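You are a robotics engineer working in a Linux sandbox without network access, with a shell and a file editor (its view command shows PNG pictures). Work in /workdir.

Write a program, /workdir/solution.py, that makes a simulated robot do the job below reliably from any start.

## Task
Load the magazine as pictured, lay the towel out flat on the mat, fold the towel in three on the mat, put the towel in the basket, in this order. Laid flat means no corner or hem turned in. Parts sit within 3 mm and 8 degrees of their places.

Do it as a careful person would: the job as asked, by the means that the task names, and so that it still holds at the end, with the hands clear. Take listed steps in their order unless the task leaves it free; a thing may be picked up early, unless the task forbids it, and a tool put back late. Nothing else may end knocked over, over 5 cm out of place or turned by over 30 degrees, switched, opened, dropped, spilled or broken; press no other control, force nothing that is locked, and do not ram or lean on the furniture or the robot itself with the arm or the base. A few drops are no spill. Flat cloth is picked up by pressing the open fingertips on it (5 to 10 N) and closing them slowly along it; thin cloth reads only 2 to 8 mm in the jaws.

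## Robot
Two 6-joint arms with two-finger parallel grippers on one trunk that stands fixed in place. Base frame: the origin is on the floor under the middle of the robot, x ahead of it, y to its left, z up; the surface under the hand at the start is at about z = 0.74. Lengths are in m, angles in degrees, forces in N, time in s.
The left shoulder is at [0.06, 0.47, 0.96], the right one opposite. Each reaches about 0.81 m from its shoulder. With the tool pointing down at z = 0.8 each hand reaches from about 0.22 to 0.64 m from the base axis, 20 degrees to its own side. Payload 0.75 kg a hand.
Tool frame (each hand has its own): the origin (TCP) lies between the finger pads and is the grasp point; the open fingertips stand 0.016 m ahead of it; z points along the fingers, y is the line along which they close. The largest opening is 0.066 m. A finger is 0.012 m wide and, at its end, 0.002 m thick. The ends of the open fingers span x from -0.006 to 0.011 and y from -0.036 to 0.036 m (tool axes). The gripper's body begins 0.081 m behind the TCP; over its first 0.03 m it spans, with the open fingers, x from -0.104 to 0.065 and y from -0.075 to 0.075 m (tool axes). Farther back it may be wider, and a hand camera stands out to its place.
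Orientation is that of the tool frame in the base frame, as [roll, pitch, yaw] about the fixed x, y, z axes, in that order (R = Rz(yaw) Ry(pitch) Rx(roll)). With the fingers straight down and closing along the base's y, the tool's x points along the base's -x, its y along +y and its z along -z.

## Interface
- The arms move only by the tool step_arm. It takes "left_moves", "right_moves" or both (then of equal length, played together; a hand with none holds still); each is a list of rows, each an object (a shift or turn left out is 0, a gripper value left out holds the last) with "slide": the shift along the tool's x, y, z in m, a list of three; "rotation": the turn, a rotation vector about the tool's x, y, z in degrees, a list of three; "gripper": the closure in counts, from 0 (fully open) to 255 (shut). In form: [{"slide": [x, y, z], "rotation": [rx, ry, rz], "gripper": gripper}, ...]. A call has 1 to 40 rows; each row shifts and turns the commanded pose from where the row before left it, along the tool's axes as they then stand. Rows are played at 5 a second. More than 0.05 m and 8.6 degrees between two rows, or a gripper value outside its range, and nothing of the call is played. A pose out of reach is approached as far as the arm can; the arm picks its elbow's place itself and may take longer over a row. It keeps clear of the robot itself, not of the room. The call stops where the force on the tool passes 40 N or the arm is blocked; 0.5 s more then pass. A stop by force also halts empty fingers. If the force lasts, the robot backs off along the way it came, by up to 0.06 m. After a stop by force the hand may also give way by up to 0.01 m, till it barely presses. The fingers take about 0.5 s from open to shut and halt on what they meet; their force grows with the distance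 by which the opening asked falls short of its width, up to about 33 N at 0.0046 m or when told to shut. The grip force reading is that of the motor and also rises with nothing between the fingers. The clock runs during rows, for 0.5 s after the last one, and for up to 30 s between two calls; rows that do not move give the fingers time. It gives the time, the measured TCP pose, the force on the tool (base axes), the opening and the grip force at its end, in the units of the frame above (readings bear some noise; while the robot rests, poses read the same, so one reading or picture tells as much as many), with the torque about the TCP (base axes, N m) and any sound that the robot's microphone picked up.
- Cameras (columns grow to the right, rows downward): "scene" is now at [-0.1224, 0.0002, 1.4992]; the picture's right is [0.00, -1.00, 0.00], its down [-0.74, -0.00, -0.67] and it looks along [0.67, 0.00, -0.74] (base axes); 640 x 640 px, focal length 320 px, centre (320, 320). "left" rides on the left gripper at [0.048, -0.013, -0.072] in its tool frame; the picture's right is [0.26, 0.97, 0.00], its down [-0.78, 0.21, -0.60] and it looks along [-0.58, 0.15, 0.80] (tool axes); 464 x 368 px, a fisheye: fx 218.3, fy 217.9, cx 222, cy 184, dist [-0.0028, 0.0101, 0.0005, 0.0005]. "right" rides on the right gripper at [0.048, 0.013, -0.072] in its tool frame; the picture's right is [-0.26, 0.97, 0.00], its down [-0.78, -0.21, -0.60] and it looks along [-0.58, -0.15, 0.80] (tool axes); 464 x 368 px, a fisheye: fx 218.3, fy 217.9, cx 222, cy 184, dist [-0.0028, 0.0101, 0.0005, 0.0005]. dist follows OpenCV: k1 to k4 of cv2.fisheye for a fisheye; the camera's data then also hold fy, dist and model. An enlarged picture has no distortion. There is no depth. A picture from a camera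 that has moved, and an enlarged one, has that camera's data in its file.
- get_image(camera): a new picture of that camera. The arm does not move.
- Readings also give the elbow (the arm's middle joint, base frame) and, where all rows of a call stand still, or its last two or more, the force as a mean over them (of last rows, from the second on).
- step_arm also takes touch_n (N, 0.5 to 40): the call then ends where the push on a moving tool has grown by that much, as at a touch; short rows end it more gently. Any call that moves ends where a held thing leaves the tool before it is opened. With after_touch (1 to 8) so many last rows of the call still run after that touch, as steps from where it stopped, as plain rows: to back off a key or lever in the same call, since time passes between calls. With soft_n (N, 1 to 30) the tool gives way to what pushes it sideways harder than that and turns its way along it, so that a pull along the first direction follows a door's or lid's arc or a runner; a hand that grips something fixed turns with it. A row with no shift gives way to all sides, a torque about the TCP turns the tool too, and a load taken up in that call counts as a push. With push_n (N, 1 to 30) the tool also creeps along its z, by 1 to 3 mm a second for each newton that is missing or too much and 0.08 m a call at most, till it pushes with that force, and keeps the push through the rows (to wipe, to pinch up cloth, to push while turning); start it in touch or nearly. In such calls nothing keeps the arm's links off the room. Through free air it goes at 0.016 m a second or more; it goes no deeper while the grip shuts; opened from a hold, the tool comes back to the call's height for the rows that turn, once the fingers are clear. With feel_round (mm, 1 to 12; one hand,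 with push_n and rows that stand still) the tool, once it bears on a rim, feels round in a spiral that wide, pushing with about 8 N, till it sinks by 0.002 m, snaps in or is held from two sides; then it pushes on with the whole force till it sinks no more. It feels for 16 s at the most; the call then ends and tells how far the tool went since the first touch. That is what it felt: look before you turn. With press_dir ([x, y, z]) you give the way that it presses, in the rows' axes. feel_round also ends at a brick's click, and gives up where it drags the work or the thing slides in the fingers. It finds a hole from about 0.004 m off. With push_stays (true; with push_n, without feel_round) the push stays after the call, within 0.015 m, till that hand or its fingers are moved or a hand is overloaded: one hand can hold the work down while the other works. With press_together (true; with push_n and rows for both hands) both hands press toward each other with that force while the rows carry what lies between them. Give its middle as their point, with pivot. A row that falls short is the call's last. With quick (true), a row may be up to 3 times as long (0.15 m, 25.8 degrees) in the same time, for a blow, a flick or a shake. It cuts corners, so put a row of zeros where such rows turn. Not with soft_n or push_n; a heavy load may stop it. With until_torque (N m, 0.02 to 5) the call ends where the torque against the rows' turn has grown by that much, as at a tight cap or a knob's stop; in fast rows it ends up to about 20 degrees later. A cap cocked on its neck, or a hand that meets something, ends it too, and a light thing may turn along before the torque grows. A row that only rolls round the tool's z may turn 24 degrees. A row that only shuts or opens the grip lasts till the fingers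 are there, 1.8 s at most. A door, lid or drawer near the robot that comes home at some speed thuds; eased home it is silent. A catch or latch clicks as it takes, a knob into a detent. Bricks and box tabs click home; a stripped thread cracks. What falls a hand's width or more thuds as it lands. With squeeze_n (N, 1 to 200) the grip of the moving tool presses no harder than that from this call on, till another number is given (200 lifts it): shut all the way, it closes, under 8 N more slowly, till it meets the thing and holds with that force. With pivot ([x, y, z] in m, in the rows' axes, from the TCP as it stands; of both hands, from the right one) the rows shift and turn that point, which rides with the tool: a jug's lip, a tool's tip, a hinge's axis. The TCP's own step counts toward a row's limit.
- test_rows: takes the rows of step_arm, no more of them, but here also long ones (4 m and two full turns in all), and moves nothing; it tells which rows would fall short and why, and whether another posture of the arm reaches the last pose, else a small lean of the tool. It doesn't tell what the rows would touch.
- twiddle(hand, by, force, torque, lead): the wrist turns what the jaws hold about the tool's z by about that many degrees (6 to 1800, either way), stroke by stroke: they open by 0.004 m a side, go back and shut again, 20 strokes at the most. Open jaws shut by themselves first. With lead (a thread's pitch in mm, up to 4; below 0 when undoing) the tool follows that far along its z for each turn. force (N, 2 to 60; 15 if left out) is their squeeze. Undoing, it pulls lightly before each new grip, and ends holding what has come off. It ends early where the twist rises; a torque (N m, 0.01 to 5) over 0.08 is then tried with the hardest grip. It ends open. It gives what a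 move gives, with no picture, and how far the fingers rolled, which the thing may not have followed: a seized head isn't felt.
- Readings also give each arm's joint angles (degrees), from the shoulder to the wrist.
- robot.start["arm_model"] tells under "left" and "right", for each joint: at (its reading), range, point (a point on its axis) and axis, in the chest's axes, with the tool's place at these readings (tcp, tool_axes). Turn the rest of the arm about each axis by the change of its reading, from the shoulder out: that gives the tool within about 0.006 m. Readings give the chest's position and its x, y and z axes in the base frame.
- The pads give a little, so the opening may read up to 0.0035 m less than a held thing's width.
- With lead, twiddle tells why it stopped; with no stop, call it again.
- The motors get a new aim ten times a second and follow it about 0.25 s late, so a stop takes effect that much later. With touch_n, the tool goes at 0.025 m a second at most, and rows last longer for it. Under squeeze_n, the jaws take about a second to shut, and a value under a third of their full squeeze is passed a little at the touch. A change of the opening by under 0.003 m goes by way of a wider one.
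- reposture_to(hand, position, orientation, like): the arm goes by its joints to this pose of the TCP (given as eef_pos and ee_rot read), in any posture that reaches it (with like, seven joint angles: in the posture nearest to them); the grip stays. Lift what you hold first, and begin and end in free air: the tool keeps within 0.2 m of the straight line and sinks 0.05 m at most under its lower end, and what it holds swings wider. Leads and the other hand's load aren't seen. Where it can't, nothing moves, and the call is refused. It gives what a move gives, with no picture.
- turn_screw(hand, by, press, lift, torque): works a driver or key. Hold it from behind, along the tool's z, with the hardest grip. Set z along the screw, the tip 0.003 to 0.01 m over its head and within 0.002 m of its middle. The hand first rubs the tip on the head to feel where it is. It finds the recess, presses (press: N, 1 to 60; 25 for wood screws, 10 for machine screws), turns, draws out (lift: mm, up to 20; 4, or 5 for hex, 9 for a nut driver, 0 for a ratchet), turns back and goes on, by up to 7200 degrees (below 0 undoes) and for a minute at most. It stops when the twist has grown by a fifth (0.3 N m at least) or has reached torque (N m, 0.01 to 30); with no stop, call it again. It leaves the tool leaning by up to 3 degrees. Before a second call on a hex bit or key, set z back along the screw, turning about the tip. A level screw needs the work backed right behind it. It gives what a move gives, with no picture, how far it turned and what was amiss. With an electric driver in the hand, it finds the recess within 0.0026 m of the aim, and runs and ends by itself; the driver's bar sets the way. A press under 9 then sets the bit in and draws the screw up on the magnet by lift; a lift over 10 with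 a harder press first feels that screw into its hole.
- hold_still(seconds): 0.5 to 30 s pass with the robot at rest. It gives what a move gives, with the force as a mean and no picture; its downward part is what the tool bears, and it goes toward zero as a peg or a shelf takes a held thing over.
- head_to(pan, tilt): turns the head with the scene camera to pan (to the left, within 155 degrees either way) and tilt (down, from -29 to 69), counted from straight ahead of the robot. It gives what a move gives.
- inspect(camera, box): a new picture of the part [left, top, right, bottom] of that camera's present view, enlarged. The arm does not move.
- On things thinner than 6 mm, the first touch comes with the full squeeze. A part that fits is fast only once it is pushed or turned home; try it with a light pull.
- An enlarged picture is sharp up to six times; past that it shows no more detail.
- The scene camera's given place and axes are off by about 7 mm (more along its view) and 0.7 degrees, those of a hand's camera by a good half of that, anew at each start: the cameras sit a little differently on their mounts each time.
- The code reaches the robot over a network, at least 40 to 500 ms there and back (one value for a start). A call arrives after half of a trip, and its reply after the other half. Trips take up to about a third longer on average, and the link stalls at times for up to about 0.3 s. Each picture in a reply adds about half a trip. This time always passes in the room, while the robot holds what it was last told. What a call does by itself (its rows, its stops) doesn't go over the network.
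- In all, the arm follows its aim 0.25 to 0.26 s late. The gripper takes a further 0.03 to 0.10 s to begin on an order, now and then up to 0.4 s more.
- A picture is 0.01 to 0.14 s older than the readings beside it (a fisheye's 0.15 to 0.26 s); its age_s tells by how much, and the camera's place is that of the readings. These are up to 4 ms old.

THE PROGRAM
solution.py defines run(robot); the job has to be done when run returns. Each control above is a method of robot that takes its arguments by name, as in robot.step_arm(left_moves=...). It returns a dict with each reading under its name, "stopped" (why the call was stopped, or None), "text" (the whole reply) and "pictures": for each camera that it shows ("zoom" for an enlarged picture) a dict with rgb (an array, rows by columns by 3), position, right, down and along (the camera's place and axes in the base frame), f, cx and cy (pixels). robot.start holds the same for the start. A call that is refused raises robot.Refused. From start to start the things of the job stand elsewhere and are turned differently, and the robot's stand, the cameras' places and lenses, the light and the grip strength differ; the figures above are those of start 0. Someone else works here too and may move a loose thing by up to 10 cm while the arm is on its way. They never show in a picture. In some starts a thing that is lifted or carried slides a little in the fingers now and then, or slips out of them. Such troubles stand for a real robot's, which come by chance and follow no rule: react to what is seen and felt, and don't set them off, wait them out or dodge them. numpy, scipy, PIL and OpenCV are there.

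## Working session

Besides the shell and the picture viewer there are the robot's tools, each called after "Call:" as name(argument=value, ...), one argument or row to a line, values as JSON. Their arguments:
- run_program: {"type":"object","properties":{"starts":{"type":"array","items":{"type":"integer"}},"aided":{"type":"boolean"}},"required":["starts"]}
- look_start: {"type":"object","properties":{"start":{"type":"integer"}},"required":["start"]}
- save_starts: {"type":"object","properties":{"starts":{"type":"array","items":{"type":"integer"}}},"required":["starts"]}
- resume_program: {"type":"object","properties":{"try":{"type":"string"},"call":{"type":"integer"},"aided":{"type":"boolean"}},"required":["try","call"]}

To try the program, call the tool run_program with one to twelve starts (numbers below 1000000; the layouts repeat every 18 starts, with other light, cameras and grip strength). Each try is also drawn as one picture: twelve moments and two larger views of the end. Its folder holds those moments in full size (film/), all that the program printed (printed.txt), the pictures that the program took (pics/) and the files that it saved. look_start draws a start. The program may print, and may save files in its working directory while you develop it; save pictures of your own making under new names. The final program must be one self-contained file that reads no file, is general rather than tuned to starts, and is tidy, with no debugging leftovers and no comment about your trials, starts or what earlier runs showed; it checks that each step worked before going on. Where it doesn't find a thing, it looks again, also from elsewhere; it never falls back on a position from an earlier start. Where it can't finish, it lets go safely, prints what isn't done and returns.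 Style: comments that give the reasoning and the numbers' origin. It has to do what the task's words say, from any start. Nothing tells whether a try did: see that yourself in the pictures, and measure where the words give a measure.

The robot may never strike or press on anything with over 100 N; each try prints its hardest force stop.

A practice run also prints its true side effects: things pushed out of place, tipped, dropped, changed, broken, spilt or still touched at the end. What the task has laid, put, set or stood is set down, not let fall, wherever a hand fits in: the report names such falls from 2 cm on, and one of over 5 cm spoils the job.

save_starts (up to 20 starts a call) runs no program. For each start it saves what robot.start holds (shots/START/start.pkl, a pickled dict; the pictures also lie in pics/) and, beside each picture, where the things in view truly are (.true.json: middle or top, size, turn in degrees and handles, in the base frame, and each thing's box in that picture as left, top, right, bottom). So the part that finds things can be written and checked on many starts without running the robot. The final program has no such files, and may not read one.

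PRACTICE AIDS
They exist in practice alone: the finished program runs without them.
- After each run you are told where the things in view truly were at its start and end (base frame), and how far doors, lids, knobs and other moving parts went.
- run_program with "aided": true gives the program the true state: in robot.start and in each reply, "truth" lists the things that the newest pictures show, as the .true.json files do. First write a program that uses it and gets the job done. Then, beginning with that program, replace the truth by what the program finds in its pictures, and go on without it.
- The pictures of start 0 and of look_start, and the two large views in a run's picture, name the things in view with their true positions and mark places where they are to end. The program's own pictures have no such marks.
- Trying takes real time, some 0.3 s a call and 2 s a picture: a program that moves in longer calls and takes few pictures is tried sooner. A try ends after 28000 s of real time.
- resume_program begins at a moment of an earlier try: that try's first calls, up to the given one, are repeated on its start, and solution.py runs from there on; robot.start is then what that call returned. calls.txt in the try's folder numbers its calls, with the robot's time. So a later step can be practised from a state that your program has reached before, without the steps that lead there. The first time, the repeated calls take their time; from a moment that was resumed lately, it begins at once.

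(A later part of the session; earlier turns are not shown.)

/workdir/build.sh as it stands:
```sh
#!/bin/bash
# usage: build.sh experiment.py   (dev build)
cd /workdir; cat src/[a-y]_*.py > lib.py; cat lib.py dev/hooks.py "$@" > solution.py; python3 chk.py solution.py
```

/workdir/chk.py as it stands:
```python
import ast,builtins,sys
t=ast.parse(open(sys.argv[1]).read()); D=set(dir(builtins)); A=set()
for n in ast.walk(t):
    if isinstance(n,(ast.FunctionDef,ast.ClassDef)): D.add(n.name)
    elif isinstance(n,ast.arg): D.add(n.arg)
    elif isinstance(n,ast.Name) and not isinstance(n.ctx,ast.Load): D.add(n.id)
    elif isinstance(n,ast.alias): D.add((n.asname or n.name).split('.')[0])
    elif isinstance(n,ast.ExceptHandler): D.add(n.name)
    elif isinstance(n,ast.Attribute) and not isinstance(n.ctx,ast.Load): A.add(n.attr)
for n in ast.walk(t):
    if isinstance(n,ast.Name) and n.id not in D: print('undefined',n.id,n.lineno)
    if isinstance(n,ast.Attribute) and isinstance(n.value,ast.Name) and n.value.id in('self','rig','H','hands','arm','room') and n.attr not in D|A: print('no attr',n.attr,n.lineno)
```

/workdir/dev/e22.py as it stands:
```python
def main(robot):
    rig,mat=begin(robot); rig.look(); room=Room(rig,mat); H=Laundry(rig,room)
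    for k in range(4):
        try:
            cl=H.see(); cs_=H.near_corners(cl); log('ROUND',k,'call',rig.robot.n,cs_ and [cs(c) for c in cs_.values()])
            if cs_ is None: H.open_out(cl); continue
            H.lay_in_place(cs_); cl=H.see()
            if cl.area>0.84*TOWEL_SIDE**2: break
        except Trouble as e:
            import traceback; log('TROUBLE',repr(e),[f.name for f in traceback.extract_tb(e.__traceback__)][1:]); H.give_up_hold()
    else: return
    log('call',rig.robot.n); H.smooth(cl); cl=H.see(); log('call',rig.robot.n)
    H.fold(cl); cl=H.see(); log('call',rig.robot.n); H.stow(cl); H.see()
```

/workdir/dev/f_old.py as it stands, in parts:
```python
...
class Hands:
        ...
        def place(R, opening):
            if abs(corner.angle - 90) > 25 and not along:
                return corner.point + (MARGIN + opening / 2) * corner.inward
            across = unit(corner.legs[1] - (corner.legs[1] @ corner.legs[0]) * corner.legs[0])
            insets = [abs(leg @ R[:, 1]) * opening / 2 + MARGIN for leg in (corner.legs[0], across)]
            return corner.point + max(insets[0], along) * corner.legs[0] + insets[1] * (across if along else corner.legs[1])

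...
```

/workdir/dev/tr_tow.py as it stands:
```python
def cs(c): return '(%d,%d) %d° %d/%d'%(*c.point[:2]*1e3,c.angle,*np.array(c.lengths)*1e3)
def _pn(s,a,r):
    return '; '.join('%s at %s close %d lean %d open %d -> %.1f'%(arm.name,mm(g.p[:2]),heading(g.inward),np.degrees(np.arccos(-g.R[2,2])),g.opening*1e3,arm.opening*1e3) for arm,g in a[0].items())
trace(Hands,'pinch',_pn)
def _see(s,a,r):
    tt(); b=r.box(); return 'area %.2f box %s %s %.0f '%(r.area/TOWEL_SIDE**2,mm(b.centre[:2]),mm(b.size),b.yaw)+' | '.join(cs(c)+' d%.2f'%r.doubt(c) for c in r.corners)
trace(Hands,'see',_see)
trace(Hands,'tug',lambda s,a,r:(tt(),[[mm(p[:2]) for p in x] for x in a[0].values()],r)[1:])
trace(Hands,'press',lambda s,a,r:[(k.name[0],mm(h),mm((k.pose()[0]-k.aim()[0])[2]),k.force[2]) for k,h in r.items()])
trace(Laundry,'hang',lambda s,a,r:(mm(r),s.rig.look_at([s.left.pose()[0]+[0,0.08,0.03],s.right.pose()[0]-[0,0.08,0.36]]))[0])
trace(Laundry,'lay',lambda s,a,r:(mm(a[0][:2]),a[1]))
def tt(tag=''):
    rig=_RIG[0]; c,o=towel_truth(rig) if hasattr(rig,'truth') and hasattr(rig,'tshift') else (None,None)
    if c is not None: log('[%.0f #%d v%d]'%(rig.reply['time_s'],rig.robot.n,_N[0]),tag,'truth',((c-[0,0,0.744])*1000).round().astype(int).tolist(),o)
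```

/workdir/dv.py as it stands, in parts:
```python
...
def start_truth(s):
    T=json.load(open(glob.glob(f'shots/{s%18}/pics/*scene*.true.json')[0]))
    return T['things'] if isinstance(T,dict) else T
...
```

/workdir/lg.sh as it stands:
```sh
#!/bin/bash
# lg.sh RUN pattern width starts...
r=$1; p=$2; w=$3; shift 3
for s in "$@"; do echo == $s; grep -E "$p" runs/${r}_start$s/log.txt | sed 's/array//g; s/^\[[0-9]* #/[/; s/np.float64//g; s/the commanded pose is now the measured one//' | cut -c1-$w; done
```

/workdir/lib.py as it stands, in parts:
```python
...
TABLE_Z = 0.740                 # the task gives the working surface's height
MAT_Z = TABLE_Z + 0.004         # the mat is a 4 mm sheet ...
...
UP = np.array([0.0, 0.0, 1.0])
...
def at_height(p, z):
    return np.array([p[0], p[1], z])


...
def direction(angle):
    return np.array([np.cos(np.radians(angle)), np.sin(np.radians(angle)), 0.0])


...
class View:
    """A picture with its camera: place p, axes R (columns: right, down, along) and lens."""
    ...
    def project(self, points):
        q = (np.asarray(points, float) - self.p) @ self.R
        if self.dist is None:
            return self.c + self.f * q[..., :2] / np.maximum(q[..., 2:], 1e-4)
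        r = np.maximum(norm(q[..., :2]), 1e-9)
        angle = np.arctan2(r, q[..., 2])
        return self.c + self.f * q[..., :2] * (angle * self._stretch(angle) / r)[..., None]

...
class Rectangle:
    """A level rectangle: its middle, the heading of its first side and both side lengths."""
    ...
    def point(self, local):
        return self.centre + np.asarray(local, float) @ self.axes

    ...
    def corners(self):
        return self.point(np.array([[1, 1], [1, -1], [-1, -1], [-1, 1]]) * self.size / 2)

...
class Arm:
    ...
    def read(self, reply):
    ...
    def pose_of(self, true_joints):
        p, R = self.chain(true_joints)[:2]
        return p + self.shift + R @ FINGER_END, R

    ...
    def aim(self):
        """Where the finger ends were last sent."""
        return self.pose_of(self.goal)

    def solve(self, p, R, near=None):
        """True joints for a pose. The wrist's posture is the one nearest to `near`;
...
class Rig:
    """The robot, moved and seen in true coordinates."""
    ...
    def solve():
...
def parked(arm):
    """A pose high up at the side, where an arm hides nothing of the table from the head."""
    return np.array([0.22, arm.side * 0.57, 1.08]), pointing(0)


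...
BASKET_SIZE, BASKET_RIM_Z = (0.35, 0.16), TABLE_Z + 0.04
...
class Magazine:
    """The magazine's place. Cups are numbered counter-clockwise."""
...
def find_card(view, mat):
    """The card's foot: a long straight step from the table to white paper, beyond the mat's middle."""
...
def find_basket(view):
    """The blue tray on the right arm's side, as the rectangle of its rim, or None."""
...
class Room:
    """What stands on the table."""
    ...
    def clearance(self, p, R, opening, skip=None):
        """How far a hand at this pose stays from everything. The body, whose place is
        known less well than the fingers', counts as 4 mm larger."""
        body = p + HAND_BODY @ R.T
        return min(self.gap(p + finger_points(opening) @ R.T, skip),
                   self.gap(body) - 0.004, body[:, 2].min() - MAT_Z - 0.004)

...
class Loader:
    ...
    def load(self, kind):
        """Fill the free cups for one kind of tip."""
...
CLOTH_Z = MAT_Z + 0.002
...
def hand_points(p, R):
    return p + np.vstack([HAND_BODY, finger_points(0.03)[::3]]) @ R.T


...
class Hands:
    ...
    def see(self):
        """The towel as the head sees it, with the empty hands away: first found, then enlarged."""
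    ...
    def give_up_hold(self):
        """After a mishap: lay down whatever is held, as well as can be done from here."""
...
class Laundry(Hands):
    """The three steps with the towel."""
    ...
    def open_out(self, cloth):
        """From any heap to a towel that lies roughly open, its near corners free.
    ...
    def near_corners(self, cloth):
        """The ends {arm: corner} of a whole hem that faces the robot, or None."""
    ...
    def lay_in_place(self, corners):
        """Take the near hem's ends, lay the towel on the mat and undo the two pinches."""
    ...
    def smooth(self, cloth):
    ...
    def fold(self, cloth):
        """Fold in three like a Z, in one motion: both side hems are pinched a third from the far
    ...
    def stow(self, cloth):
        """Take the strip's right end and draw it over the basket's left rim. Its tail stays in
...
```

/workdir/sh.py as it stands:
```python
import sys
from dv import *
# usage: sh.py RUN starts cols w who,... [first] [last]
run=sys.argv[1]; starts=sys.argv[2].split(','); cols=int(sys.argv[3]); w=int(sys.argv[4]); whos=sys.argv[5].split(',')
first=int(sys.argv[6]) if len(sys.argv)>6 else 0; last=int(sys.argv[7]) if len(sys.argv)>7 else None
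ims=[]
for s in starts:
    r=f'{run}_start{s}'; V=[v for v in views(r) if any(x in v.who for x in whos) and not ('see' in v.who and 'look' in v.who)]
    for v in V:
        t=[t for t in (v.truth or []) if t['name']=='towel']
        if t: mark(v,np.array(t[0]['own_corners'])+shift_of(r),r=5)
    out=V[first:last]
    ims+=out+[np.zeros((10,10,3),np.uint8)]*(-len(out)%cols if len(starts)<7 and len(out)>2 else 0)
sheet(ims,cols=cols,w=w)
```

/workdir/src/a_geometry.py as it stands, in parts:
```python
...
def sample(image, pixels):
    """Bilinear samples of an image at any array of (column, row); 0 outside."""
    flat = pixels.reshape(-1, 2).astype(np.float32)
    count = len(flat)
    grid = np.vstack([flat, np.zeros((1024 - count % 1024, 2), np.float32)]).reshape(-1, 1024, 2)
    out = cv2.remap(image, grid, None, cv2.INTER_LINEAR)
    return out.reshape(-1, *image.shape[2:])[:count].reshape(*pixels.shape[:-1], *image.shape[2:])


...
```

Call:
run_program(
  starts=[0,11,12,2,5,8],
  aided=true,
)

```text
start 0: the program ran to its end; ended at 112 s after 54 calls; force stops 0; side effects: none; picture: runs/029_start0/film.png
truly, at the start (base frame, m): plain weld tip middle [0.448, 0.213, 0.751], turned 18.0 degrees; plain weld tip middle [0.493, 0.367, 0.751], turned -99.0 degrees; plain weld tip middle [0.407, 0.33, 0.751], turned 72.0 degrees; plain weld tip middle [0.455, 0.5, 0.751], turned 86.0 degrees; plain weld tip middle [0.417, 0.292, 0.751], turned 19.0 degrees; coated weld tip middle [0.507, 0.185, 0.751], turned -117.0 degrees; coated weld tip middle [0.344, 0.35, 0.751], turned -109.0 degrees; coated weld tip middle [0.396, 0.485, 0.751], turned -16.0 degrees; coated weld tip middle [0.432, 0.372, 0.751], turned 55.0 degrees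; coated weld tip middle [0.478, 0.319, 0.751], turned 169.0 degrees; magazine cover middle [0.62, 0.415, 0.75], turned 9.0 degrees; towel middle [0.464, -0.33, 0.759], its own corners [[0.489, -0.303, 0.741], [0.511, -0.411, 0.741], [0.496, -0.441, 0.748], [0.361, -0.245, 0.741]], 35% lying open; mat top [0.52, -0.025, 0.744], turned -90.0 degrees; basket top [0.672, -0.422, 0.744], turned -93.0 degrees
truly, at the end (base frame, m): plain weld tip middle [0.448, 0.213, 0.751], turned 18.0 degrees; plain weld tip middle [0.493, 0.367, 0.751], turned -99.0 degrees; plain weld tip middle [0.407, 0.33, 0.751], turned 72.0 degrees; plain weld tip middle [0.455, 0.5, 0.751], turned 86.0 degrees; plain weld tip middle [0.417, 0.292, 0.751], turned 19.0 degrees; coated weld tip middle [0.507, 0.185, 0.751], turned -117.0 degrees; coated weld tip middle [0.344, 0.35, 0.751], turned -109.0 degrees; coated weld tip middle [0.396, 0.485, 0.751], turned -16.0 degrees; coated weld tip middle [0.432, 0.372, 0.751], turned 55.0 degrees; coated weld tip middle [0.478, 0.319, 0.751], turned 169.0 degrees; magazine cover middle [0.62, 0.415, 0.75], turned 9.0 degrees; towel middle [0.464, -0.33, 0.759], its own corners [[0.489, -0.303, 0.741], [0.511, -0.411, 0.741], [0.496, -0.441, 0.748], [0.361, -0.245, 0.741]], 35% lying open; mat top [0.52, -0.025, 0.744], turned -90.0 degrees; basket middle [0.672, -0.422, 0.76], turned -93.0 degrees
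EXC TypeError('reshape() takes exactly 1 argument (0 given)') ['open_out', 'hold_true_corner', 'take', 'depth', 'sample']
wall 164

start 11: the program ran to its end; ended at 81 s after 54 calls; force stops 0; side effects: none; picture: runs/029_start11/film.png
truly, at the start (base frame, m): plain weld tip middle [0.37, 0.199, 0.751], turned -57.0 degrees; plain weld tip middle [0.412, 0.217, 0.751], turned 79.0 degrees; plain weld tip middle [0.235, 0.23, 0.751], turned 74.0 degrees; plain weld tip middle [0.359, 0.452, 0.751], turned -42.0 degrees; plain weld tip middle [0.58, 0.264, 0.751], turned 52.0 degrees; coated weld tip middle [0.451, 0.344, 0.751], turned -42.0 degrees; coated weld tip middle [0.362, 0.283, 0.751], turned -54.0 degrees; coated weld tip middle [0.337, 0.566, 0.751], turned -60.0 degrees; coated weld tip middle [0.29, 0.21, 0.751], turned -107.0 degrees; coated weld tip middle [0.393, 0.41, 0.751], turned -45.0 degrees; magazine cover middle [0.558, 0.476, 0.75], turned -10.0 degrees; towel middle [0.375, -0.376, 0.757], its own corners [[0.398, -0.369, 0.741], [0.386, -0.491, 0.741], [0.31, -0.486, 0.741], [0.34, -0.285, 0.741]], 37% lying open; mat top [0.42, -0.025, 0.744], turned -90.0 degrees; basket top [0.617, -0.42, 0.744], turned -66.0 degrees; basket middle [0.617, -0.42, 0.76], turned -66.0 degrees
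truly, at the end (base frame, m): plain weld tip middle [0.37, 0.199, 0.751], turned -57.0 degrees; plain weld tip middle [0.412, 0.217, 0.751], turned 79.0 degrees; plain weld tip middle [0.235, 0.23, 0.751], turned 74.0 degrees; plain weld tip middle [0.359, 0.452, 0.751], turned -42.0 degrees; plain weld tip middle [0.58, 0.264, 0.751], turned 52.0 degrees; coated weld tip middle [0.362, 0.283, 0.751], turned -54.0 degrees; coated weld tip middle [0.337, 0.566, 0.751], turned -60.0 degrees; coated weld tip middle [0.29, 0.21, 0.751], turned -107.0 degrees; magazine cover middle [0.558, 0.476, 0.75], turned -10.0 degrees; towel middle [0.375, -0.376, 0.757], its own corners [[0.398, -0.369, 0.741], [0.386, -0.491, 0.741], [0.31, -0.486, 0.741], [0.34, -0.285, 0.741]], 37% lying open; mat top [0.42, -0.025, 0.744], turned -90.0 degrees; basket top [0.617, -0.42, 0.744], turned -66.0 degrees; basket middle [0.617, -0.42, 0.76], turned -66.0 degrees
EXC TypeError('reshape() takes exactly 1 argument (0 given)') ['open_out', 'hold_true_corner', 'take', 'depth', 'sample']
wall 135

start 12: the program ran to its end; ended at 90 s after 54 calls; force stops 0; side effects: none; picture: runs/029_start12/film.png
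truly, at the start (base frame, m): plain weld tip middle [0.592, 0.374, 0.751], turned -171.0 degrees; plain weld tip middle [0.618, 0.328, 0.751], turned 44.0 degrees; plain weld tip middle [0.461, 0.468, 0.751], turned 170.0 degrees; plain weld tip middle [0.562, 0.465, 0.751], turned 171.0 degrees; plain weld tip middle [0.515, 0.436, 0.751], turned 6.0 degrees; coated weld tip middle [0.436, 0.27, 0.751], turned 121.0 degrees; coated weld tip middle [0.478, 0.231, 0.751], turned -17.0 degrees; coated weld tip middle [0.412, 0.15, 0.751], turned -105.0 degrees; coated weld tip middle [0.428, 0.228, 0.751], turned -52.0 degrees; coated weld tip middle [0.45, 0.352, 0.751], turned -47.0 degrees; magazine cover middle [0.699, 0.447, 0.75], turned -59.0 degrees; towel middle [0.484, -0.377, 0.758], its own corners [[0.477, -0.354, 0.741], [0.525, -0.459, 0.741], [0.521, -0.489, 0.747], [0.403, -0.283, 0.741]], 32% lying open; mat top [0.57, -0.075, 0.744], turned -90.0 degrees; basket top [0.686, -0.462, 0.744], turned -89.0 degrees
truly, at the end (base frame, m): plain weld tip middle [0.592, 0.374, 0.751], turned -171.0 degrees; plain weld tip middle [0.618, 0.328, 0.751], turned 44.0 degrees; plain weld tip middle [0.461, 0.468, 0.751], turned 170.0 degrees; plain weld tip middle [0.562, 0.465, 0.751], turned 171.0 degrees; plain weld tip middle [0.515, 0.436, 0.751], turned 6.0 degrees; coated weld tip middle [0.436, 0.27, 0.751], turned 121.0 degrees; coated weld tip middle [0.478, 0.231, 0.751], turned -17.0 degrees; coated weld tip middle [0.412, 0.15, 0.751], turned -105.0 degrees; coated weld tip middle [0.428, 0.228, 0.751], turned -52.0 degrees; coated weld tip middle [0.45, 0.352, 0.751], turned -47.0 degrees; magazine cover middle [0.699, 0.447, 0.75], turned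 -59.0 degrees; towel middle [0.484, -0.377, 0.758], its own corners [[0.477, -0.354, 0.741], [0.525, -0.459, 0.741], [0.521, -0.489, 0.747], [0.403, -0.283, 0.741]], 32% lying open; mat top [0.57, -0.075, 0.744], turned -90.0 degrees; basket middle [0.686, -0.462, 0.76], turned -89.0 degrees
EXC TypeError('reshape() takes exactly 1 argument (0 given)') ['open_out', 'hold_true_corner', 'take', 'depth', 'sample']
wall 138

start 2: the program ran to its end; ended at 84 s after 54 calls; force stops 0; side effects: none; picture: runs/029_start2/film.png
truly, at the start (base frame, m): plain weld tip middle [0.353, 0.07, 0.751], turned 127.0 degrees; plain weld tip middle [0.391, 0.183, 0.751], turned -98.0 degrees; plain weld tip middle [0.344, 0.342, 0.751], turned -110.0 degrees; plain weld tip middle [0.34, 0.113, 0.751], turned 18.0 degrees; plain weld tip middle [0.462, 0.268, 0.751], turned 86.0 degrees; coated weld tip middle [0.299, 0.155, 0.751], turned 98.0 degrees; coated weld tip middle [0.442, 0.042, 0.751], turned -164.0 degrees; coated weld tip middle [0.31, 0.06, 0.751], turned -6.0 degrees; coated weld tip middle [0.344, 0.159, 0.751], turned 90.0 degrees; coated weld tip middle [0.615, 0.192, 0.751], turned 85.0 degrees; magazine cover middle [0.57, 0.309, 0.75], turned 13.0 degrees; towel middle [0.374, -0.55, 0.758], its own corners [[0.44, -0.538, 0.741], [0.385, -0.653, 0.742], [0.353, -0.672, 0.768], [0.353, -0.489, 0.741]], 34% lying open; mat top [0.47, -0.175, 0.744], turned -90.0 degrees; basket top [0.651, -0.55, 0.744], turned -95.0 degrees
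truly, at the end (base frame, m): plain weld tip middle [0.353, 0.07, 0.751], turned 127.0 degrees; plain weld tip middle [0.391, 0.183, 0.751], turned -98.0 degrees; plain weld tip middle [0.344, 0.342, 0.751], turned -110.0 degrees; plain weld tip middle [0.34, 0.113, 0.751], turned 18.0 degrees; plain weld tip middle [0.462, 0.268, 0.751], turned 86.0 degrees; coated weld tip middle [0.299, 0.155, 0.751], turned 98.0 degrees; coated weld tip middle [0.442, 0.042, 0.751], turned -164.0 degrees; coated weld tip middle [0.31, 0.06, 0.751], turned -6.0 degrees; coated weld tip middle [0.344, 0.159, 0.751], turned 90.0 degrees; magazine cover middle [0.57, 0.309, 0.75], turned 13.0 degrees; towel middle [0.374, -0.55, 0.758], its own corners [[0.44, -0.538, 0.741], [0.385, -0.653, 0.742], [0.353, -0.672, 0.768], [0.353, -0.489, 0.741]], 34% lying open; mat top [0.47, -0.175, 0.744], turned -90.0 degrees; basket top [0.651, -0.55, 0.744], turned -95.0 degrees; basket middle [0.651, -0.55, 0.76], turned -95.0 degrees
EXC TypeError('reshape() takes exactly 1 argument (0 given)') ['open_out', 'hold_true_corner', 'take', 'depth', 'sample']
wall 135

start 5: the program ran to its end; ended at 92 s after 54 calls; force stops 0; side effects: none; picture: runs/029_start5/film.png
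truly, at the start (base frame, m): plain weld tip middle [0.389, 0.132, 0.751], turned -145.0 degrees; plain weld tip middle [0.304, 0.164, 0.751], turned 139.0 degrees; plain weld tip middle [0.282, 0.103, 0.751], turned 98.0 degrees; plain weld tip middle [0.272, 0.254, 0.751], turned -67.0 degrees; plain weld tip middle [0.345, 0.191, 0.751], turned 173.0 degrees; coated weld tip middle [0.348, 0.143, 0.751], turned -19.0 degrees; coated weld tip middle [0.336, 0.352, 0.751], turned 48.0 degrees; coated weld tip middle [0.281, 0.217, 0.751], turned 81.0 degrees; coated weld tip middle [0.283, 0.3, 0.751], turned -116.0 degrees; coated weld tip middle [0.33, 0.309, 0.751], turned 51.0 degrees; magazine cover middle [0.489, 0.378, 0.75], turned -173.0 degrees; towel middle [0.385, -0.507, 0.76], its own corners [[0.385, -0.482, 0.741], [0.403, -0.596, 0.741], [0.406, -0.61, 0.743], [0.316, -0.433, 0.745]], 29% lying open; mat top [0.42, -0.125, 0.744], turned -90.0 degrees; basket top [0.564, -0.529, 0.744], turned -85.0 degrees
truly, at the end (base frame, m): plain weld tip middle [0.389, 0.132, 0.751], turned -145.0 degrees; plain weld tip middle [0.304, 0.164, 0.751], turned 139.0 degrees; plain weld tip middle [0.282, 0.103, 0.751], turned 98.0 degrees; plain weld tip middle [0.272, 0.254, 0.751], turned -67.0 degrees; plain weld tip middle [0.345, 0.191, 0.751], turned 173.0 degrees; coated weld tip middle [0.348, 0.143, 0.751], turned -19.0 degrees; coated weld tip middle [0.336, 0.352, 0.751], turned 48.0 degrees; coated weld tip middle [0.281, 0.217, 0.751], turned 81.0 degrees; coated weld tip middle [0.283, 0.3, 0.751], turned -116.0 degrees; coated weld tip middle [0.33, 0.309, 0.751], turned 51.0 degrees; magazine cover middle [0.489, 0.378, 0.75], turned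 -173.0 degrees; towel middle [0.385, -0.507, 0.76], its own corners [[0.385, -0.482, 0.741], [0.403, -0.596, 0.741], [0.406, -0.61, 0.743], [0.316, -0.433, 0.745]], 29% lying open; mat top [0.42, -0.125, 0.744], turned -90.0 degrees; basket top [0.564, -0.529, 0.744], turned -85.0 degrees; basket middle [0.564, -0.529, 0.76], turned -85.0 degrees
EXC TypeError('reshape() takes exactly 1 argument (0 given)') ['open_out', 'hold_true_corner', 'take', 'depth', 'sample']
wall 137

start 8: the program ran to its end; ended at 109 s after 54 calls; force stops 0; side effects: none; picture: runs/029_start8/film.png
truly, at the start (base frame, m): plain weld tip middle [0.367, 0.072, 0.751], turned 4.0 degrees; plain weld tip middle [0.26, 0.442, 0.751], turned 58.0 degrees; plain weld tip middle [0.288, 0.188, 0.751], turned 12.0 degrees; plain weld tip middle [0.293, 0.254, 0.751], turned 110.0 degrees; plain weld tip middle [0.279, 0.098, 0.751], turned 110.0 degrees; coated weld tip middle [0.268, 0.358, 0.751], turned 131.0 degrees; coated weld tip middle [0.434, 0.419, 0.751], turned 133.0 degrees; coated weld tip middle [0.396, 0.156, 0.751], turned -138.0 degrees; coated weld tip middle [0.388, 0.112, 0.751], turned -144.0 degrees; coated weld tip middle [0.25, 0.145, 0.751], turned -117.0 degrees; magazine cover middle [0.601, 0.309, 0.75], turned -152.0 degrees; towel middle [0.351, -0.501, 0.759], its own corners [[0.407, -0.472, 0.741], [0.331, -0.597, 0.741], [0.306, -0.621, 0.747], [0.32, -0.372, 0.743]], 35% lying open; mat top [0.42, -0.125, 0.744], turned -90.0 degrees; basket top [0.715, -0.447, 0.744], turned -82.0 degrees
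truly, at the end (base frame, m): plain weld tip middle [0.367, 0.072, 0.751], turned 4.0 degrees; plain weld tip middle [0.26, 0.442, 0.751], turned 58.0 degrees; plain weld tip middle [0.288, 0.188, 0.751], turned 12.0 degrees; plain weld tip middle [0.293, 0.254, 0.751], turned 110.0 degrees; plain weld tip middle [0.279, 0.098, 0.751], turned 110.0 degrees; coated weld tip middle [0.268, 0.358, 0.751], turned 131.0 degrees; coated weld tip middle [0.434, 0.419, 0.751], turned 133.0 degrees; coated weld tip middle [0.396, 0.156, 0.751], turned -138.0 degrees; coated weld tip middle [0.388, 0.112, 0.751], turned -144.0 degrees; coated weld tip middle [0.25, 0.145, 0.751], turned -117.0 degrees; magazine cover middle [0.601, 0.309, 0.75], turned -152.0 degrees; towel middle [0.351, -0.501, 0.759], its own corners [[0.407, -0.472, 0.741], [0.331, -0.597, 0.741], [0.306, -0.621, 0.747], [0.32, -0.372, 0.743]], 35% lying open; mat top [0.42, -0.125, 0.744], turned -90.0 degrees; basket top [0.715, -0.447, 0.744], turned -82.0 degrees; basket middle [0.715, -0.447, 0.76], turned -82.0 degrees
EXC TypeError('reshape() takes exactly 1 argument (0 given)') ['open_out', 'hold_true_corner', 'take', 'depth', 'sample']
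wall 159
```

```bash
cd /workdir; ./lg.sh 029 "ROUND|pinch|TROUBLE|hang|lay|stopped|Error|tug|see" 150 0 11 12 2 5 8; python3 sh.py 029 0,11,12,2,5,8 8 240 see
```

```text
== 0
[51 v25] see area 0.36 box [ 462.8 -343.1] [222.4 195.6] -2 (358,-242) 89° 101/104 d-0.07 | (455,-248) 129° 4/100 d1.44 | (476,-263) 167° 51/4 d1.34 |
ROUND 0 call 51 None
    if seen.depth(grip.p) < 0 or abs(seen.depth(corner.point)) > 0.025:
TypeError: reshape() takes exactly 1 argument (0 given)
== 11
[51 v25] see area 0.38 box [ 371.8 -384.7] [197.7 234.5] 20 (393,-500) 88° 48/50 d0.17 | (364,-477) 142° 44/12 d1.05 | (317,-493) 98° 89/56 d0.38 | (2
ROUND 0 call 51 None
    if seen.depth(grip.p) < 0 or abs(seen.depth(corner.point)) > 0.025:
TypeError: reshape() takes exactly 1 argument (0 given)
== 12
[51 v25] see area 0.32 box [ 461.6 -385.9] [224.6 173.6] -38 (398,-284) 86° 90/120 d0.03 | (488,-304) 129° 27/92 d1.01 | (528,-327) 132° 41/35 d0.99 |
ROUND 0 call 51 None
    if seen.depth(grip.p) < 0 or abs(seen.depth(corner.point)) > 0.025:
TypeError: reshape() takes exactly 1 argument (0 given)
== 2
[51 v25] see area 0.35 box [ 367.1 -577.2] [164.5 224.6] 34 (375,-706) 65° 85/45 d0.21 | (284,-497) 130° 59/61 d1.10 | (369,-456) 114° 49/76 d1.00 | (
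ROUND 0 call 51 None
    if seen.depth(grip.p) < 0 or abs(seen.depth(corner.point)) > 0.025:
TypeError: reshape() takes exactly 1 argument (0 given)
== 5
[51 v25] see area 0.30 box [ 369.9 -519. ] [189.1 185.9] 7 (329,-612) 95° 72/28 d0.94 | (306,-433) 96° 32/79 d1.28 | (340,-434) 169° 31/4 d2.21 | (377
ROUND 0 call 51 None
    if seen.depth(grip.p) < 0 or abs(seen.depth(corner.point)) > 0.025:
TypeError: reshape() takes exactly 1 argument (0 given)
== 8
[51 v25] see area 0.38 box [ 338.3 -510.8] [195.8 232.1] 39 (319,-377) 92° 90/71 d-0.01 | (424,-462) 100° 57/34 d0.70 | (444,-511) 161° 46/54 d1.33 | 
ROUND 0 call 51 None
    if seen.depth(grip.p) < 0 or abs(seen.depth(corner.point)) > 0.025:
TypeError: reshape() takes exactly 1 argument (0 given)
```

```bash
cd /workdir && cat dv.py | head -60; ls shots | tr '\n' ' '; sed -i 's/\[:count\].reshape(\*pixels.shape\[:-1\], \*image.shape\[2:\])/[:count].reshape(pixels.shape[:-1] + image.shape[2:])/' src/a_geometry.py; grep -n "count\].reshape" src/a_geometry.py
```

```text
from lib import *
import pickle,glob
np.set_printoptions(precision=4,suppress=True,linewidth=170)
def load(f):
    d=pickle.load(open(f,'rb')); v=View.__new__(View); v.__dict__.update(d); v.rgb=cv2.imdecode(d['rgb'],1)[...,::-1].copy(); v.file=f; return v
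def views(run,who=None,cam=None):
    out=[]
    for f in sorted(glob.glob(f'runs/{run}/v[0-9]*.pkl')):
        d=pickle.load(open(f,'rb'))
        if (who is None or who in d['who']) and (cam is None or d['cam']==cam): out.append(load(f))
    return out
def sheet(ims,out='m.png',cols=4,w=450,labels=None):
    T=[]
    for k,i in enumerate(ims):
        lab=labels[k] if labels else ''
        if isinstance(i,View): lab=lab or i.file[5:-4].replace('start','s')+' %.0fs'%i.t; i=i.rgb
        if i.ndim==2: i=np.dstack([np.clip(i*(255 if i.max()<=1 else 1),0,255).astype(np.uint8)]*3)
        i=cv2.resize(i,(w,int(i.shape[0]*w/i.shape[1])),interpolation=cv2.INTER_AREA if w<i.shape[1] else cv2.INTER_CUBIC); i=np.ascontiguousarray(i)
        cv2.putText(i,lab,(3,13),0,0.45,(255,255,0),1,cv2.LINE_AA); T.append(i)
    h=max(i.shape[0] for i in T); W=np.zeros((h*((len(T)+cols-1)//cols),w*cols,3),np.uint8)
    for k,i in enumerate(T): W[k//cols*h:k//cols*h+i.shape[0],k%cols*w:k%cols*w+w]=i
    cv2.imwrite(out,W[...,::-1])
import json
def start_truth(s):
    T=json.load(open(glob.glob(f'shots/{s%18}/pics/*scene*.true.json')[0]))
    return T['things'] if isinstance(T,dict) else T
def state(run): return pickle.load(open(f'runs/{run}/state.pkl','rb'))
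def shift_of(run):
    s=int(run.split('start')[1]); return state(run)['mat'][0]-[t for t in start_truth(s) if t['name']=='mat'][0]['top']
def mark(v,P,col=(0,255,0),r=4,names=None):
    for k,p in enumerate(np.atleast_2d(v.project(P))):
        if not np.all(np.abs(p)<5000): continue
        cv2.circle(v.rgb,tuple(np.round(p).astype(int)),r,col,1)
        if names is not False: cv2.putText(v.rgb,str(k if names is None else names[k]),tuple(np.round(p+5).astype(int)),0,0.5,col)
def offline(run,k=0):
    """arms, mat and room of an earlier run"""
    st=state(run); mat=Rectangle(st['mat'][0],st['mat'][1],[.36,.36]); s0=pickle.load(open('shots/%d/start.pkl'%(int(run.split('start')[1])%18),'rb'))
    arms=[Arm(n,s0) for n in ('left','right')]
    for a in arms: a.offsets,a.shift,a.mount=st['arms'][a.name]
    class FR:
        def look_over(s,c,h): return views(run,'find_magazine')[k]
    r=FR(); r.scene=views(run,'look','scene')[2]
    return arms,mat,Room(r,mat)
0 1 10 11 12 13 14 15 16 17 2 3 4 5 6 7 8 9 86:    return out.reshape(-1, *image.shape[2:])[:count].reshape(pixels.shape[:-1] + image.shape[2:])
```

```bash
cd /workdir && cat > mock.py <<'E'
import sys,traceback,time
from dv import *
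import lib
class MRig(Rig):
    def __init__(s,k):
        st=pickle.load(open('shots/%d/start.pkl'%k,'rb'))
        class R0: start=st
        Rig.__init__(s,R0); s.head=View(st['pictures']['scene']); s.scene=s.head; s.poly=None; s.t=0; s.minclear=9; s.notes=[]
        for a in s.arms: a.goal=a.solve(*parked(a)); a.joints=a.goal.copy()
    def play(s,steps,persist=False):
        for st in steps:
            for a,(j,o) in st.items():
                p,R=a.pose_of(j)
                if abs(j[4])<np.radians(5) and np.abs(j-a.goal)[3]>0.08: s.notes.append('sing '+a.name[0]+' '+[f.name for f in traceback.extract_stack()][-4])
                a.goal=j; a.joints=j.copy()
                if o is not None: a.opening=max(o,0.002)
                low=0.006*abs(R[2,0])+(a.opening/2)*abs(R[2,1])
                if p[2]-low<MAT_Z+0.0035:
                    try: a.joints=a.solve(at_height(p,MAT_Z+0.0035+low),R,j)
                    except OutOfReach: pass
                c=s.room.clearance(p,R,a.opening)
                if c<-0.002: s.notes.append('hit %s %s %.0f'%(a.name[0],[f.name for f in traceback.extract_stack()][-4],c*1e3//5*5))
            d=cdist(hand_points(*s.left.aim())[::2],hand_points(*s.right.aim())[::2]).min()
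            if d<0.012: s.notes.append('hands '+[f.name for f in traceback.extract_stack()][-4])
        s.t+=len(steps)*0.2+0.8
    def render(s,v):
        v.rgb=np.full((640,640,3),120,np.uint8); P=np.array(s.poly); P=np.vstack([np.linspace(a,b,20) for a,b in zip(P,np.roll(P,-1,0))])
        cv2.fillPoly(v.rgb,[(v.project(P)*16).astype(np.int32)],(200,60,50),cv2.LINE_AA,4); return v
    def look(s,arm=None): import copy; s.scene=s.render(copy.copy(s.head)); return s.scene
    def above(s,c,half):
        return s.render(View(dict(rgb=np.zeros((2,2,3)),position=at_height(c,MAT_Z+1),right=[0,-1,0],down=[-1,0,0],along=[0,0,-1],f=300/half,cx=320,cy=320)))
    def look_over(s,c,half): return s.above(c,half)
    def look_at(s,p): return None
    def close_up(s,arm,p,r): return s.above(p,r)
def make(k):
    T=start_truth(k); g=lambda n:[t for t in T if t['name']==n]
    mat=Rectangle(g('mat')[0]['top'],0,[.36,.36]); room=Room.__new__(Room); room.mat=mat; room.posts=[]
    rig=MRig(k); room.card=find_card(rig.scene,mat); room.magazine=Magazine(mat.centre[0]+0.07,mat.centre[1]+0.288,0); room.basket=find_basket(rig.scene)
    room.posts=[(room.magazine.centre,0.062,TABLE_Z+0.05,0)]
    rig.room=room; return rig,Laundry(rig,room),g
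def rect(c,yaw,size): return Rectangle(at_height(c,CLOTH_Z),yaw,size).corners()
def step(rig,H,name,f):
    t=rig.t; c=time.time()
    try: f()
    except Trouble as e:
        rig.notes.append('%s: %s %s'%(name,e,[f.name for f in traceback.extract_tb(e.__traceback__)][2:5])); H.give_up_hold()
    return '%s %.0f/%.0f'%(name,rig.t-t,time.time()-c)
if __name__=='__main__':
  for k in map(int,sys.argv[1].split(',')):
    rig,H,g=make(k); out=[]; tw=np.array(g('towel')[0]['middle']); rng=np.random.default_rng(k)
    rig.poly=rect(tw,rng.uniform(0,90),[.17,.17]); t0,l0=H.trail,H.lay_away; n=[0]
    def trail():
        t0(); A=at_height(H.right.aim()[0],CLOTH_Z); d=direction(90+rng.uniform(0,20)); e=np.cross(UP,d); rig.poly=[A-0.02*d,A+0.26*d+0.09*e,A+0.35*d,A+0.26*d-0.09*e]
    def lay_away(*a):
        l0(*a); A,Q=[at_height(x.aim()[0],CLOTH_Z) for x in (H.right,H.left)]; n[0]+=1
        if n[0]%2: rig.poly=[A,Q,(A+Q)/2-[0.225,0,0]]
        else: rig.poly=rect((A+Q)/2-[0.135,0,0],rng.uniform(-10,10),[.29,.29])
    H.trail,H.lay_away=trail,lay_away
    out.append(step(rig,H,'open',lambda:H.open_out(H.see())))
    out.append(step(rig,H,'place',lambda:H.lay_in_place(H.near_corners(H.see()))) if n[0]==2 else '')
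    rig.poly=rect(H.place.centre,1,[.296,.275]); out.append(step(rig,H,'smooth',lambda:H.smooth(H.see())))
    rig.poly=rect(H.place.centre,1,[.296,.296]); out.append(step(rig,H,'fold',lambda:H.fold(H.see())))
    rig.poly=rect(H.place.point([-0.095,0]),1,[.115,.296]); out.append(step(rig,H,'stow',lambda:H.stow(H.see())))
    print(k,H.mat.centre[:2],' '.join(out),sorted(set(rig.notes)),flush=True)
E
./build.sh dev/tr_tow.py dev/e22.py >/dev/null; (python3 mock.py 0,1,2,3,4,5,6,7,8 > o1.txt 2>&1 & python3 mock.py 9,10,11,12,13,14,15,16,17 > o2.txt 2>&1; wait); cat o1.txt o2.txt | cut -c1-420
```

```text
Traceback (most recent call last):
  File "/workdir/mock.py", line 50, in <module>
    rig,H,g=make(k); out=[]; tw=np.array(g('towel')[0]['middle']); rng=np.random.default_rng(k)
                                         ~~~~~~~~~~~~~^^^^^^^^^^
KeyError: 'middle'
Traceback (most recent call last):
  File "/workdir/mock.py", line 50, in <module>
    rig,H,g=make(k); out=[]; tw=np.array(g('towel')[0]['middle']); rng=np.random.default_rng(k)
                                         ~~~~~~~~~~~~~^^^^^^^^^^
KeyError: 'middle'
```

```bash
cd /workdir && python3 -c "
from dv import *
print([t for t in start_truth(0) if t['name']=='towel'][0].keys())"; sed -i "s/g('towel')\[0\]\['middle'\]/np.mean(g('towel')[0]['own_corners'],0)/" mock.py; cat > mk.sh <<'E'
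#!/bin/bash
cd /workdir; (python3 mock.py 0,1,2,3,4,5,6,7,8 > o1.txt 2>&1 & python3 mock.py 9,10,11,12,13,14,15,16,17 > o2.txt 2>&1; wait); cat o1.txt o2.txt | cut -c1-${1:-420}
E
chmod +x mk.sh; ./mk.sh
```

```text
dict_keys(['name', 'centre', 'corners', 'top_z', 'own_corners', 'lies_open', 'box'])
0 [ 0.52  -0.025] open 103/1 place 71/1 smooth 69/1 fold 37/1 stow 45/0 []
1 [ 0.42  -0.025] open 115/1 place 71/1 smooth 70/1 fold 37/2 stow 33/0 ["stow: the right arm cannot hold the towel there ['stow', 'reaching']"]
2 [ 0.47  -0.175] open 104/1 place 73/1 smooth 72/1 fold 39/1 stow 19/0 ["stow: a joint of the right arm is at its end ['stow', 'pinch', 'press']"]
3 [ 0.47  -0.075] open 106/1 place 71/1 smooth 70/1 fold 37/1 stow 47/1 []
4 [0.52  0.025] open 99/2 place 71/1 smooth 70/1 fold 38/1 stow 32/0 ["stow: the right arm cannot hold the towel there ['stow', 'reaching']"]
5 [ 0.42  -0.125] open 102/2 place 75/1 smooth 72/1 fold 38/2 stow 46/0 ['sing r lay', 'sing r lay_in_place', 'sing r press', 'sing r rise']
6 [ 0.42  -0.125] open 102/1 place 75/1 smooth 72/1 fold 38/2 stow 46/0 ['sing r lay', 'sing r lay_in_place', 'sing r press', 'sing r rise']
7 [ 0.42  -0.025] open 110/1 place 71/1 smooth 70/1 fold 37/2 stow 33/0 ["stow: the right arm cannot hold the towel there ['stow', 'reaching']"]
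8 [ 0.42  -0.125] open 102/1 place 75/1 smooth 72/1 fold 38/2 stow 47/0 ['sing r lay', 'sing r lay_in_place', 'sing r press', 'sing r rise']
9 [ 0.47  -0.025] open 106/1 place 71/1 smooth 70/1 fold 37/1 stow 47/1 ['hit r let_go -10', 'hit r let_go -15', 'hit r let_go -5', 'hit r rise -10', 'hit r rise -5', 'hit r stow -10', 'hit r stow -5']
10 [ 0.42  -0.025] open 107/1 place 71/1 smooth 70/1 fold 37/2 stow 46/1 []
11 [ 0.42  -0.025] open 110/1 place 12/1 smooth 44/1 fold 11/1 stow 35/0 ["fold: the left hand cannot get at the towel ['fold', 'stance']", "place: the left hand cannot get at the towel ['lay_in_place', 'corner_stance', 'stance']", "smooth: the left hand cannot get at the towel ['smooth', 'tug', 'fingertips']"]
12 [ 0.57  -0.075] open 102/1 place 70/1 smooth 52/1 fold 12/0 stow 35/0 ["fold: the left hand cannot get at the towel ['fold', 'stance']", "smooth: the left hand cannot get at the towel ['smooth', 'tug', 'fingertips']"]
13 [ 0.42  -0.125] open 102/1 place 75/1 smooth 72/1 fold 38/2 stow 47/1 ['sing r lay', 'sing r lay_in_place', 'sing r press', 'sing r rise']
14 [ 0.42  -0.125] open 101/1 place 75/1 smooth 72/1 fold 38/2 stow 48/1 ['sing r lay', 'sing r lay_in_place', 'sing r press', 'sing r rise']
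15 [ 0.52  -0.025] open 100/1 place 71/1 smooth 69/1 fold 37/1 stow 44/0 []
16 [ 0.47  -0.075] open 99/1 place 71/1 smooth 33/3 fold 12/2 stow 25/0 ["fold: the right hand cannot get at the towel ['fold', 'stance']", 'hit r lay -5', 'hit r let_go -5', "smooth: the right hand cannot get at the towel ['smooth', 'tug', 'fingertips']", "stow: the right arm cannot hold the towel there ['stow', 'reaching']"]
17 [ 0.42  -0.125] open 108/1 place 11/1 smooth 46/1 fold 11/1 stow 37/0 ["fold: the left hand cannot get at the towel ['fold', 'stance']", "place: the left hand cannot get at the towel ['lay_in_place', 'corner_stance', 'stance']", "smooth: the left hand cannot get at the towel ['smooth', 'tug', 'fingertips']"]
```

```bash
cd /workdir && python3 - <<'E'
s=open('mock.py').read()
s=s.replace("room.card=find_card(rig.scene,mat);","room.card=Rectangle(mat.centre+[0.21,0.15,0],0,[0,0.42]);").replace("room.basket=find_basket(rig.scene)","b=g('basket')[0]; room.basket=Rectangle(at_height(b.get('top',b.get('centre')),TABLE_Z),b['turn'] if 'turn' in b else b['yaw'],BASKET_SIZE)")
open('mock.py','w').write(s)
from dv import *
for k in range(18):
    T=start_truth(k); b=[t for t in T if t['name']=='basket'][0]; m=[t for t in T if t['name']=='mat'][0]['top']
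    if k==0: print(b)
    print(k,m[:2],b.get('top',b.get('centre'))[:2],[v for q,v in b.items() if 'turn' in q or 'yaw' in q],end=' ; ')
E
```

```text
{'name': 'basket', 'top': [0.672, -0.422, 0.744], 'size': [0.338, 0.148], 'yaw': -93.0}
0 [0.52, -0.025] [0.672, -0.422] [-93.0] ; 1 [0.42, -0.025] [0.679, -0.298] [-115.0] ; 2 [0.47, -0.175] [0.651, -0.55] [-95.0] ; 3 [0.47, -0.075] [0.676, -0.469] [-106.0] ; 4 [0.52, 0.025] [0.755, -0.368] [-97.0] ; 5 [0.42, -0.125] [0.564, -0.529] [-85.0] ; 6 [0.42, -0.125] [0.61, -0.516] [-79.0] ; 7 [0.42, -0.025] [0.681, -0.318] [-97.0] ; 8 [0.42, -0.125] [0.715, -0.447] [-82.0] ; 9 [0.47, -0.025] [0.738, -0.393] [-103.0] ; 10 [0.42, -0.025] [0.695, -0.384] [-93.0] ; 11 [0.42, -0.025] [0.617, -0.42] [-66.0] ; 12 [0.57, -0.075] [0.686, -0.462] [-89.0] ; 13 [0.42, -0.125] [0.57, -0.549] [-99.0] ; 14 [0.42, -0.125] [0.695, -0.384] [-110.0] ; 15 [0.52, -0.025] [0.686, -0.422] [-110.0] ; 16 [0.47, -0.075] [0.751, -0.405] [-65.0] ; 17 [0.42, -0.125] [0.575, -0.555] [-75.0] ; 
```

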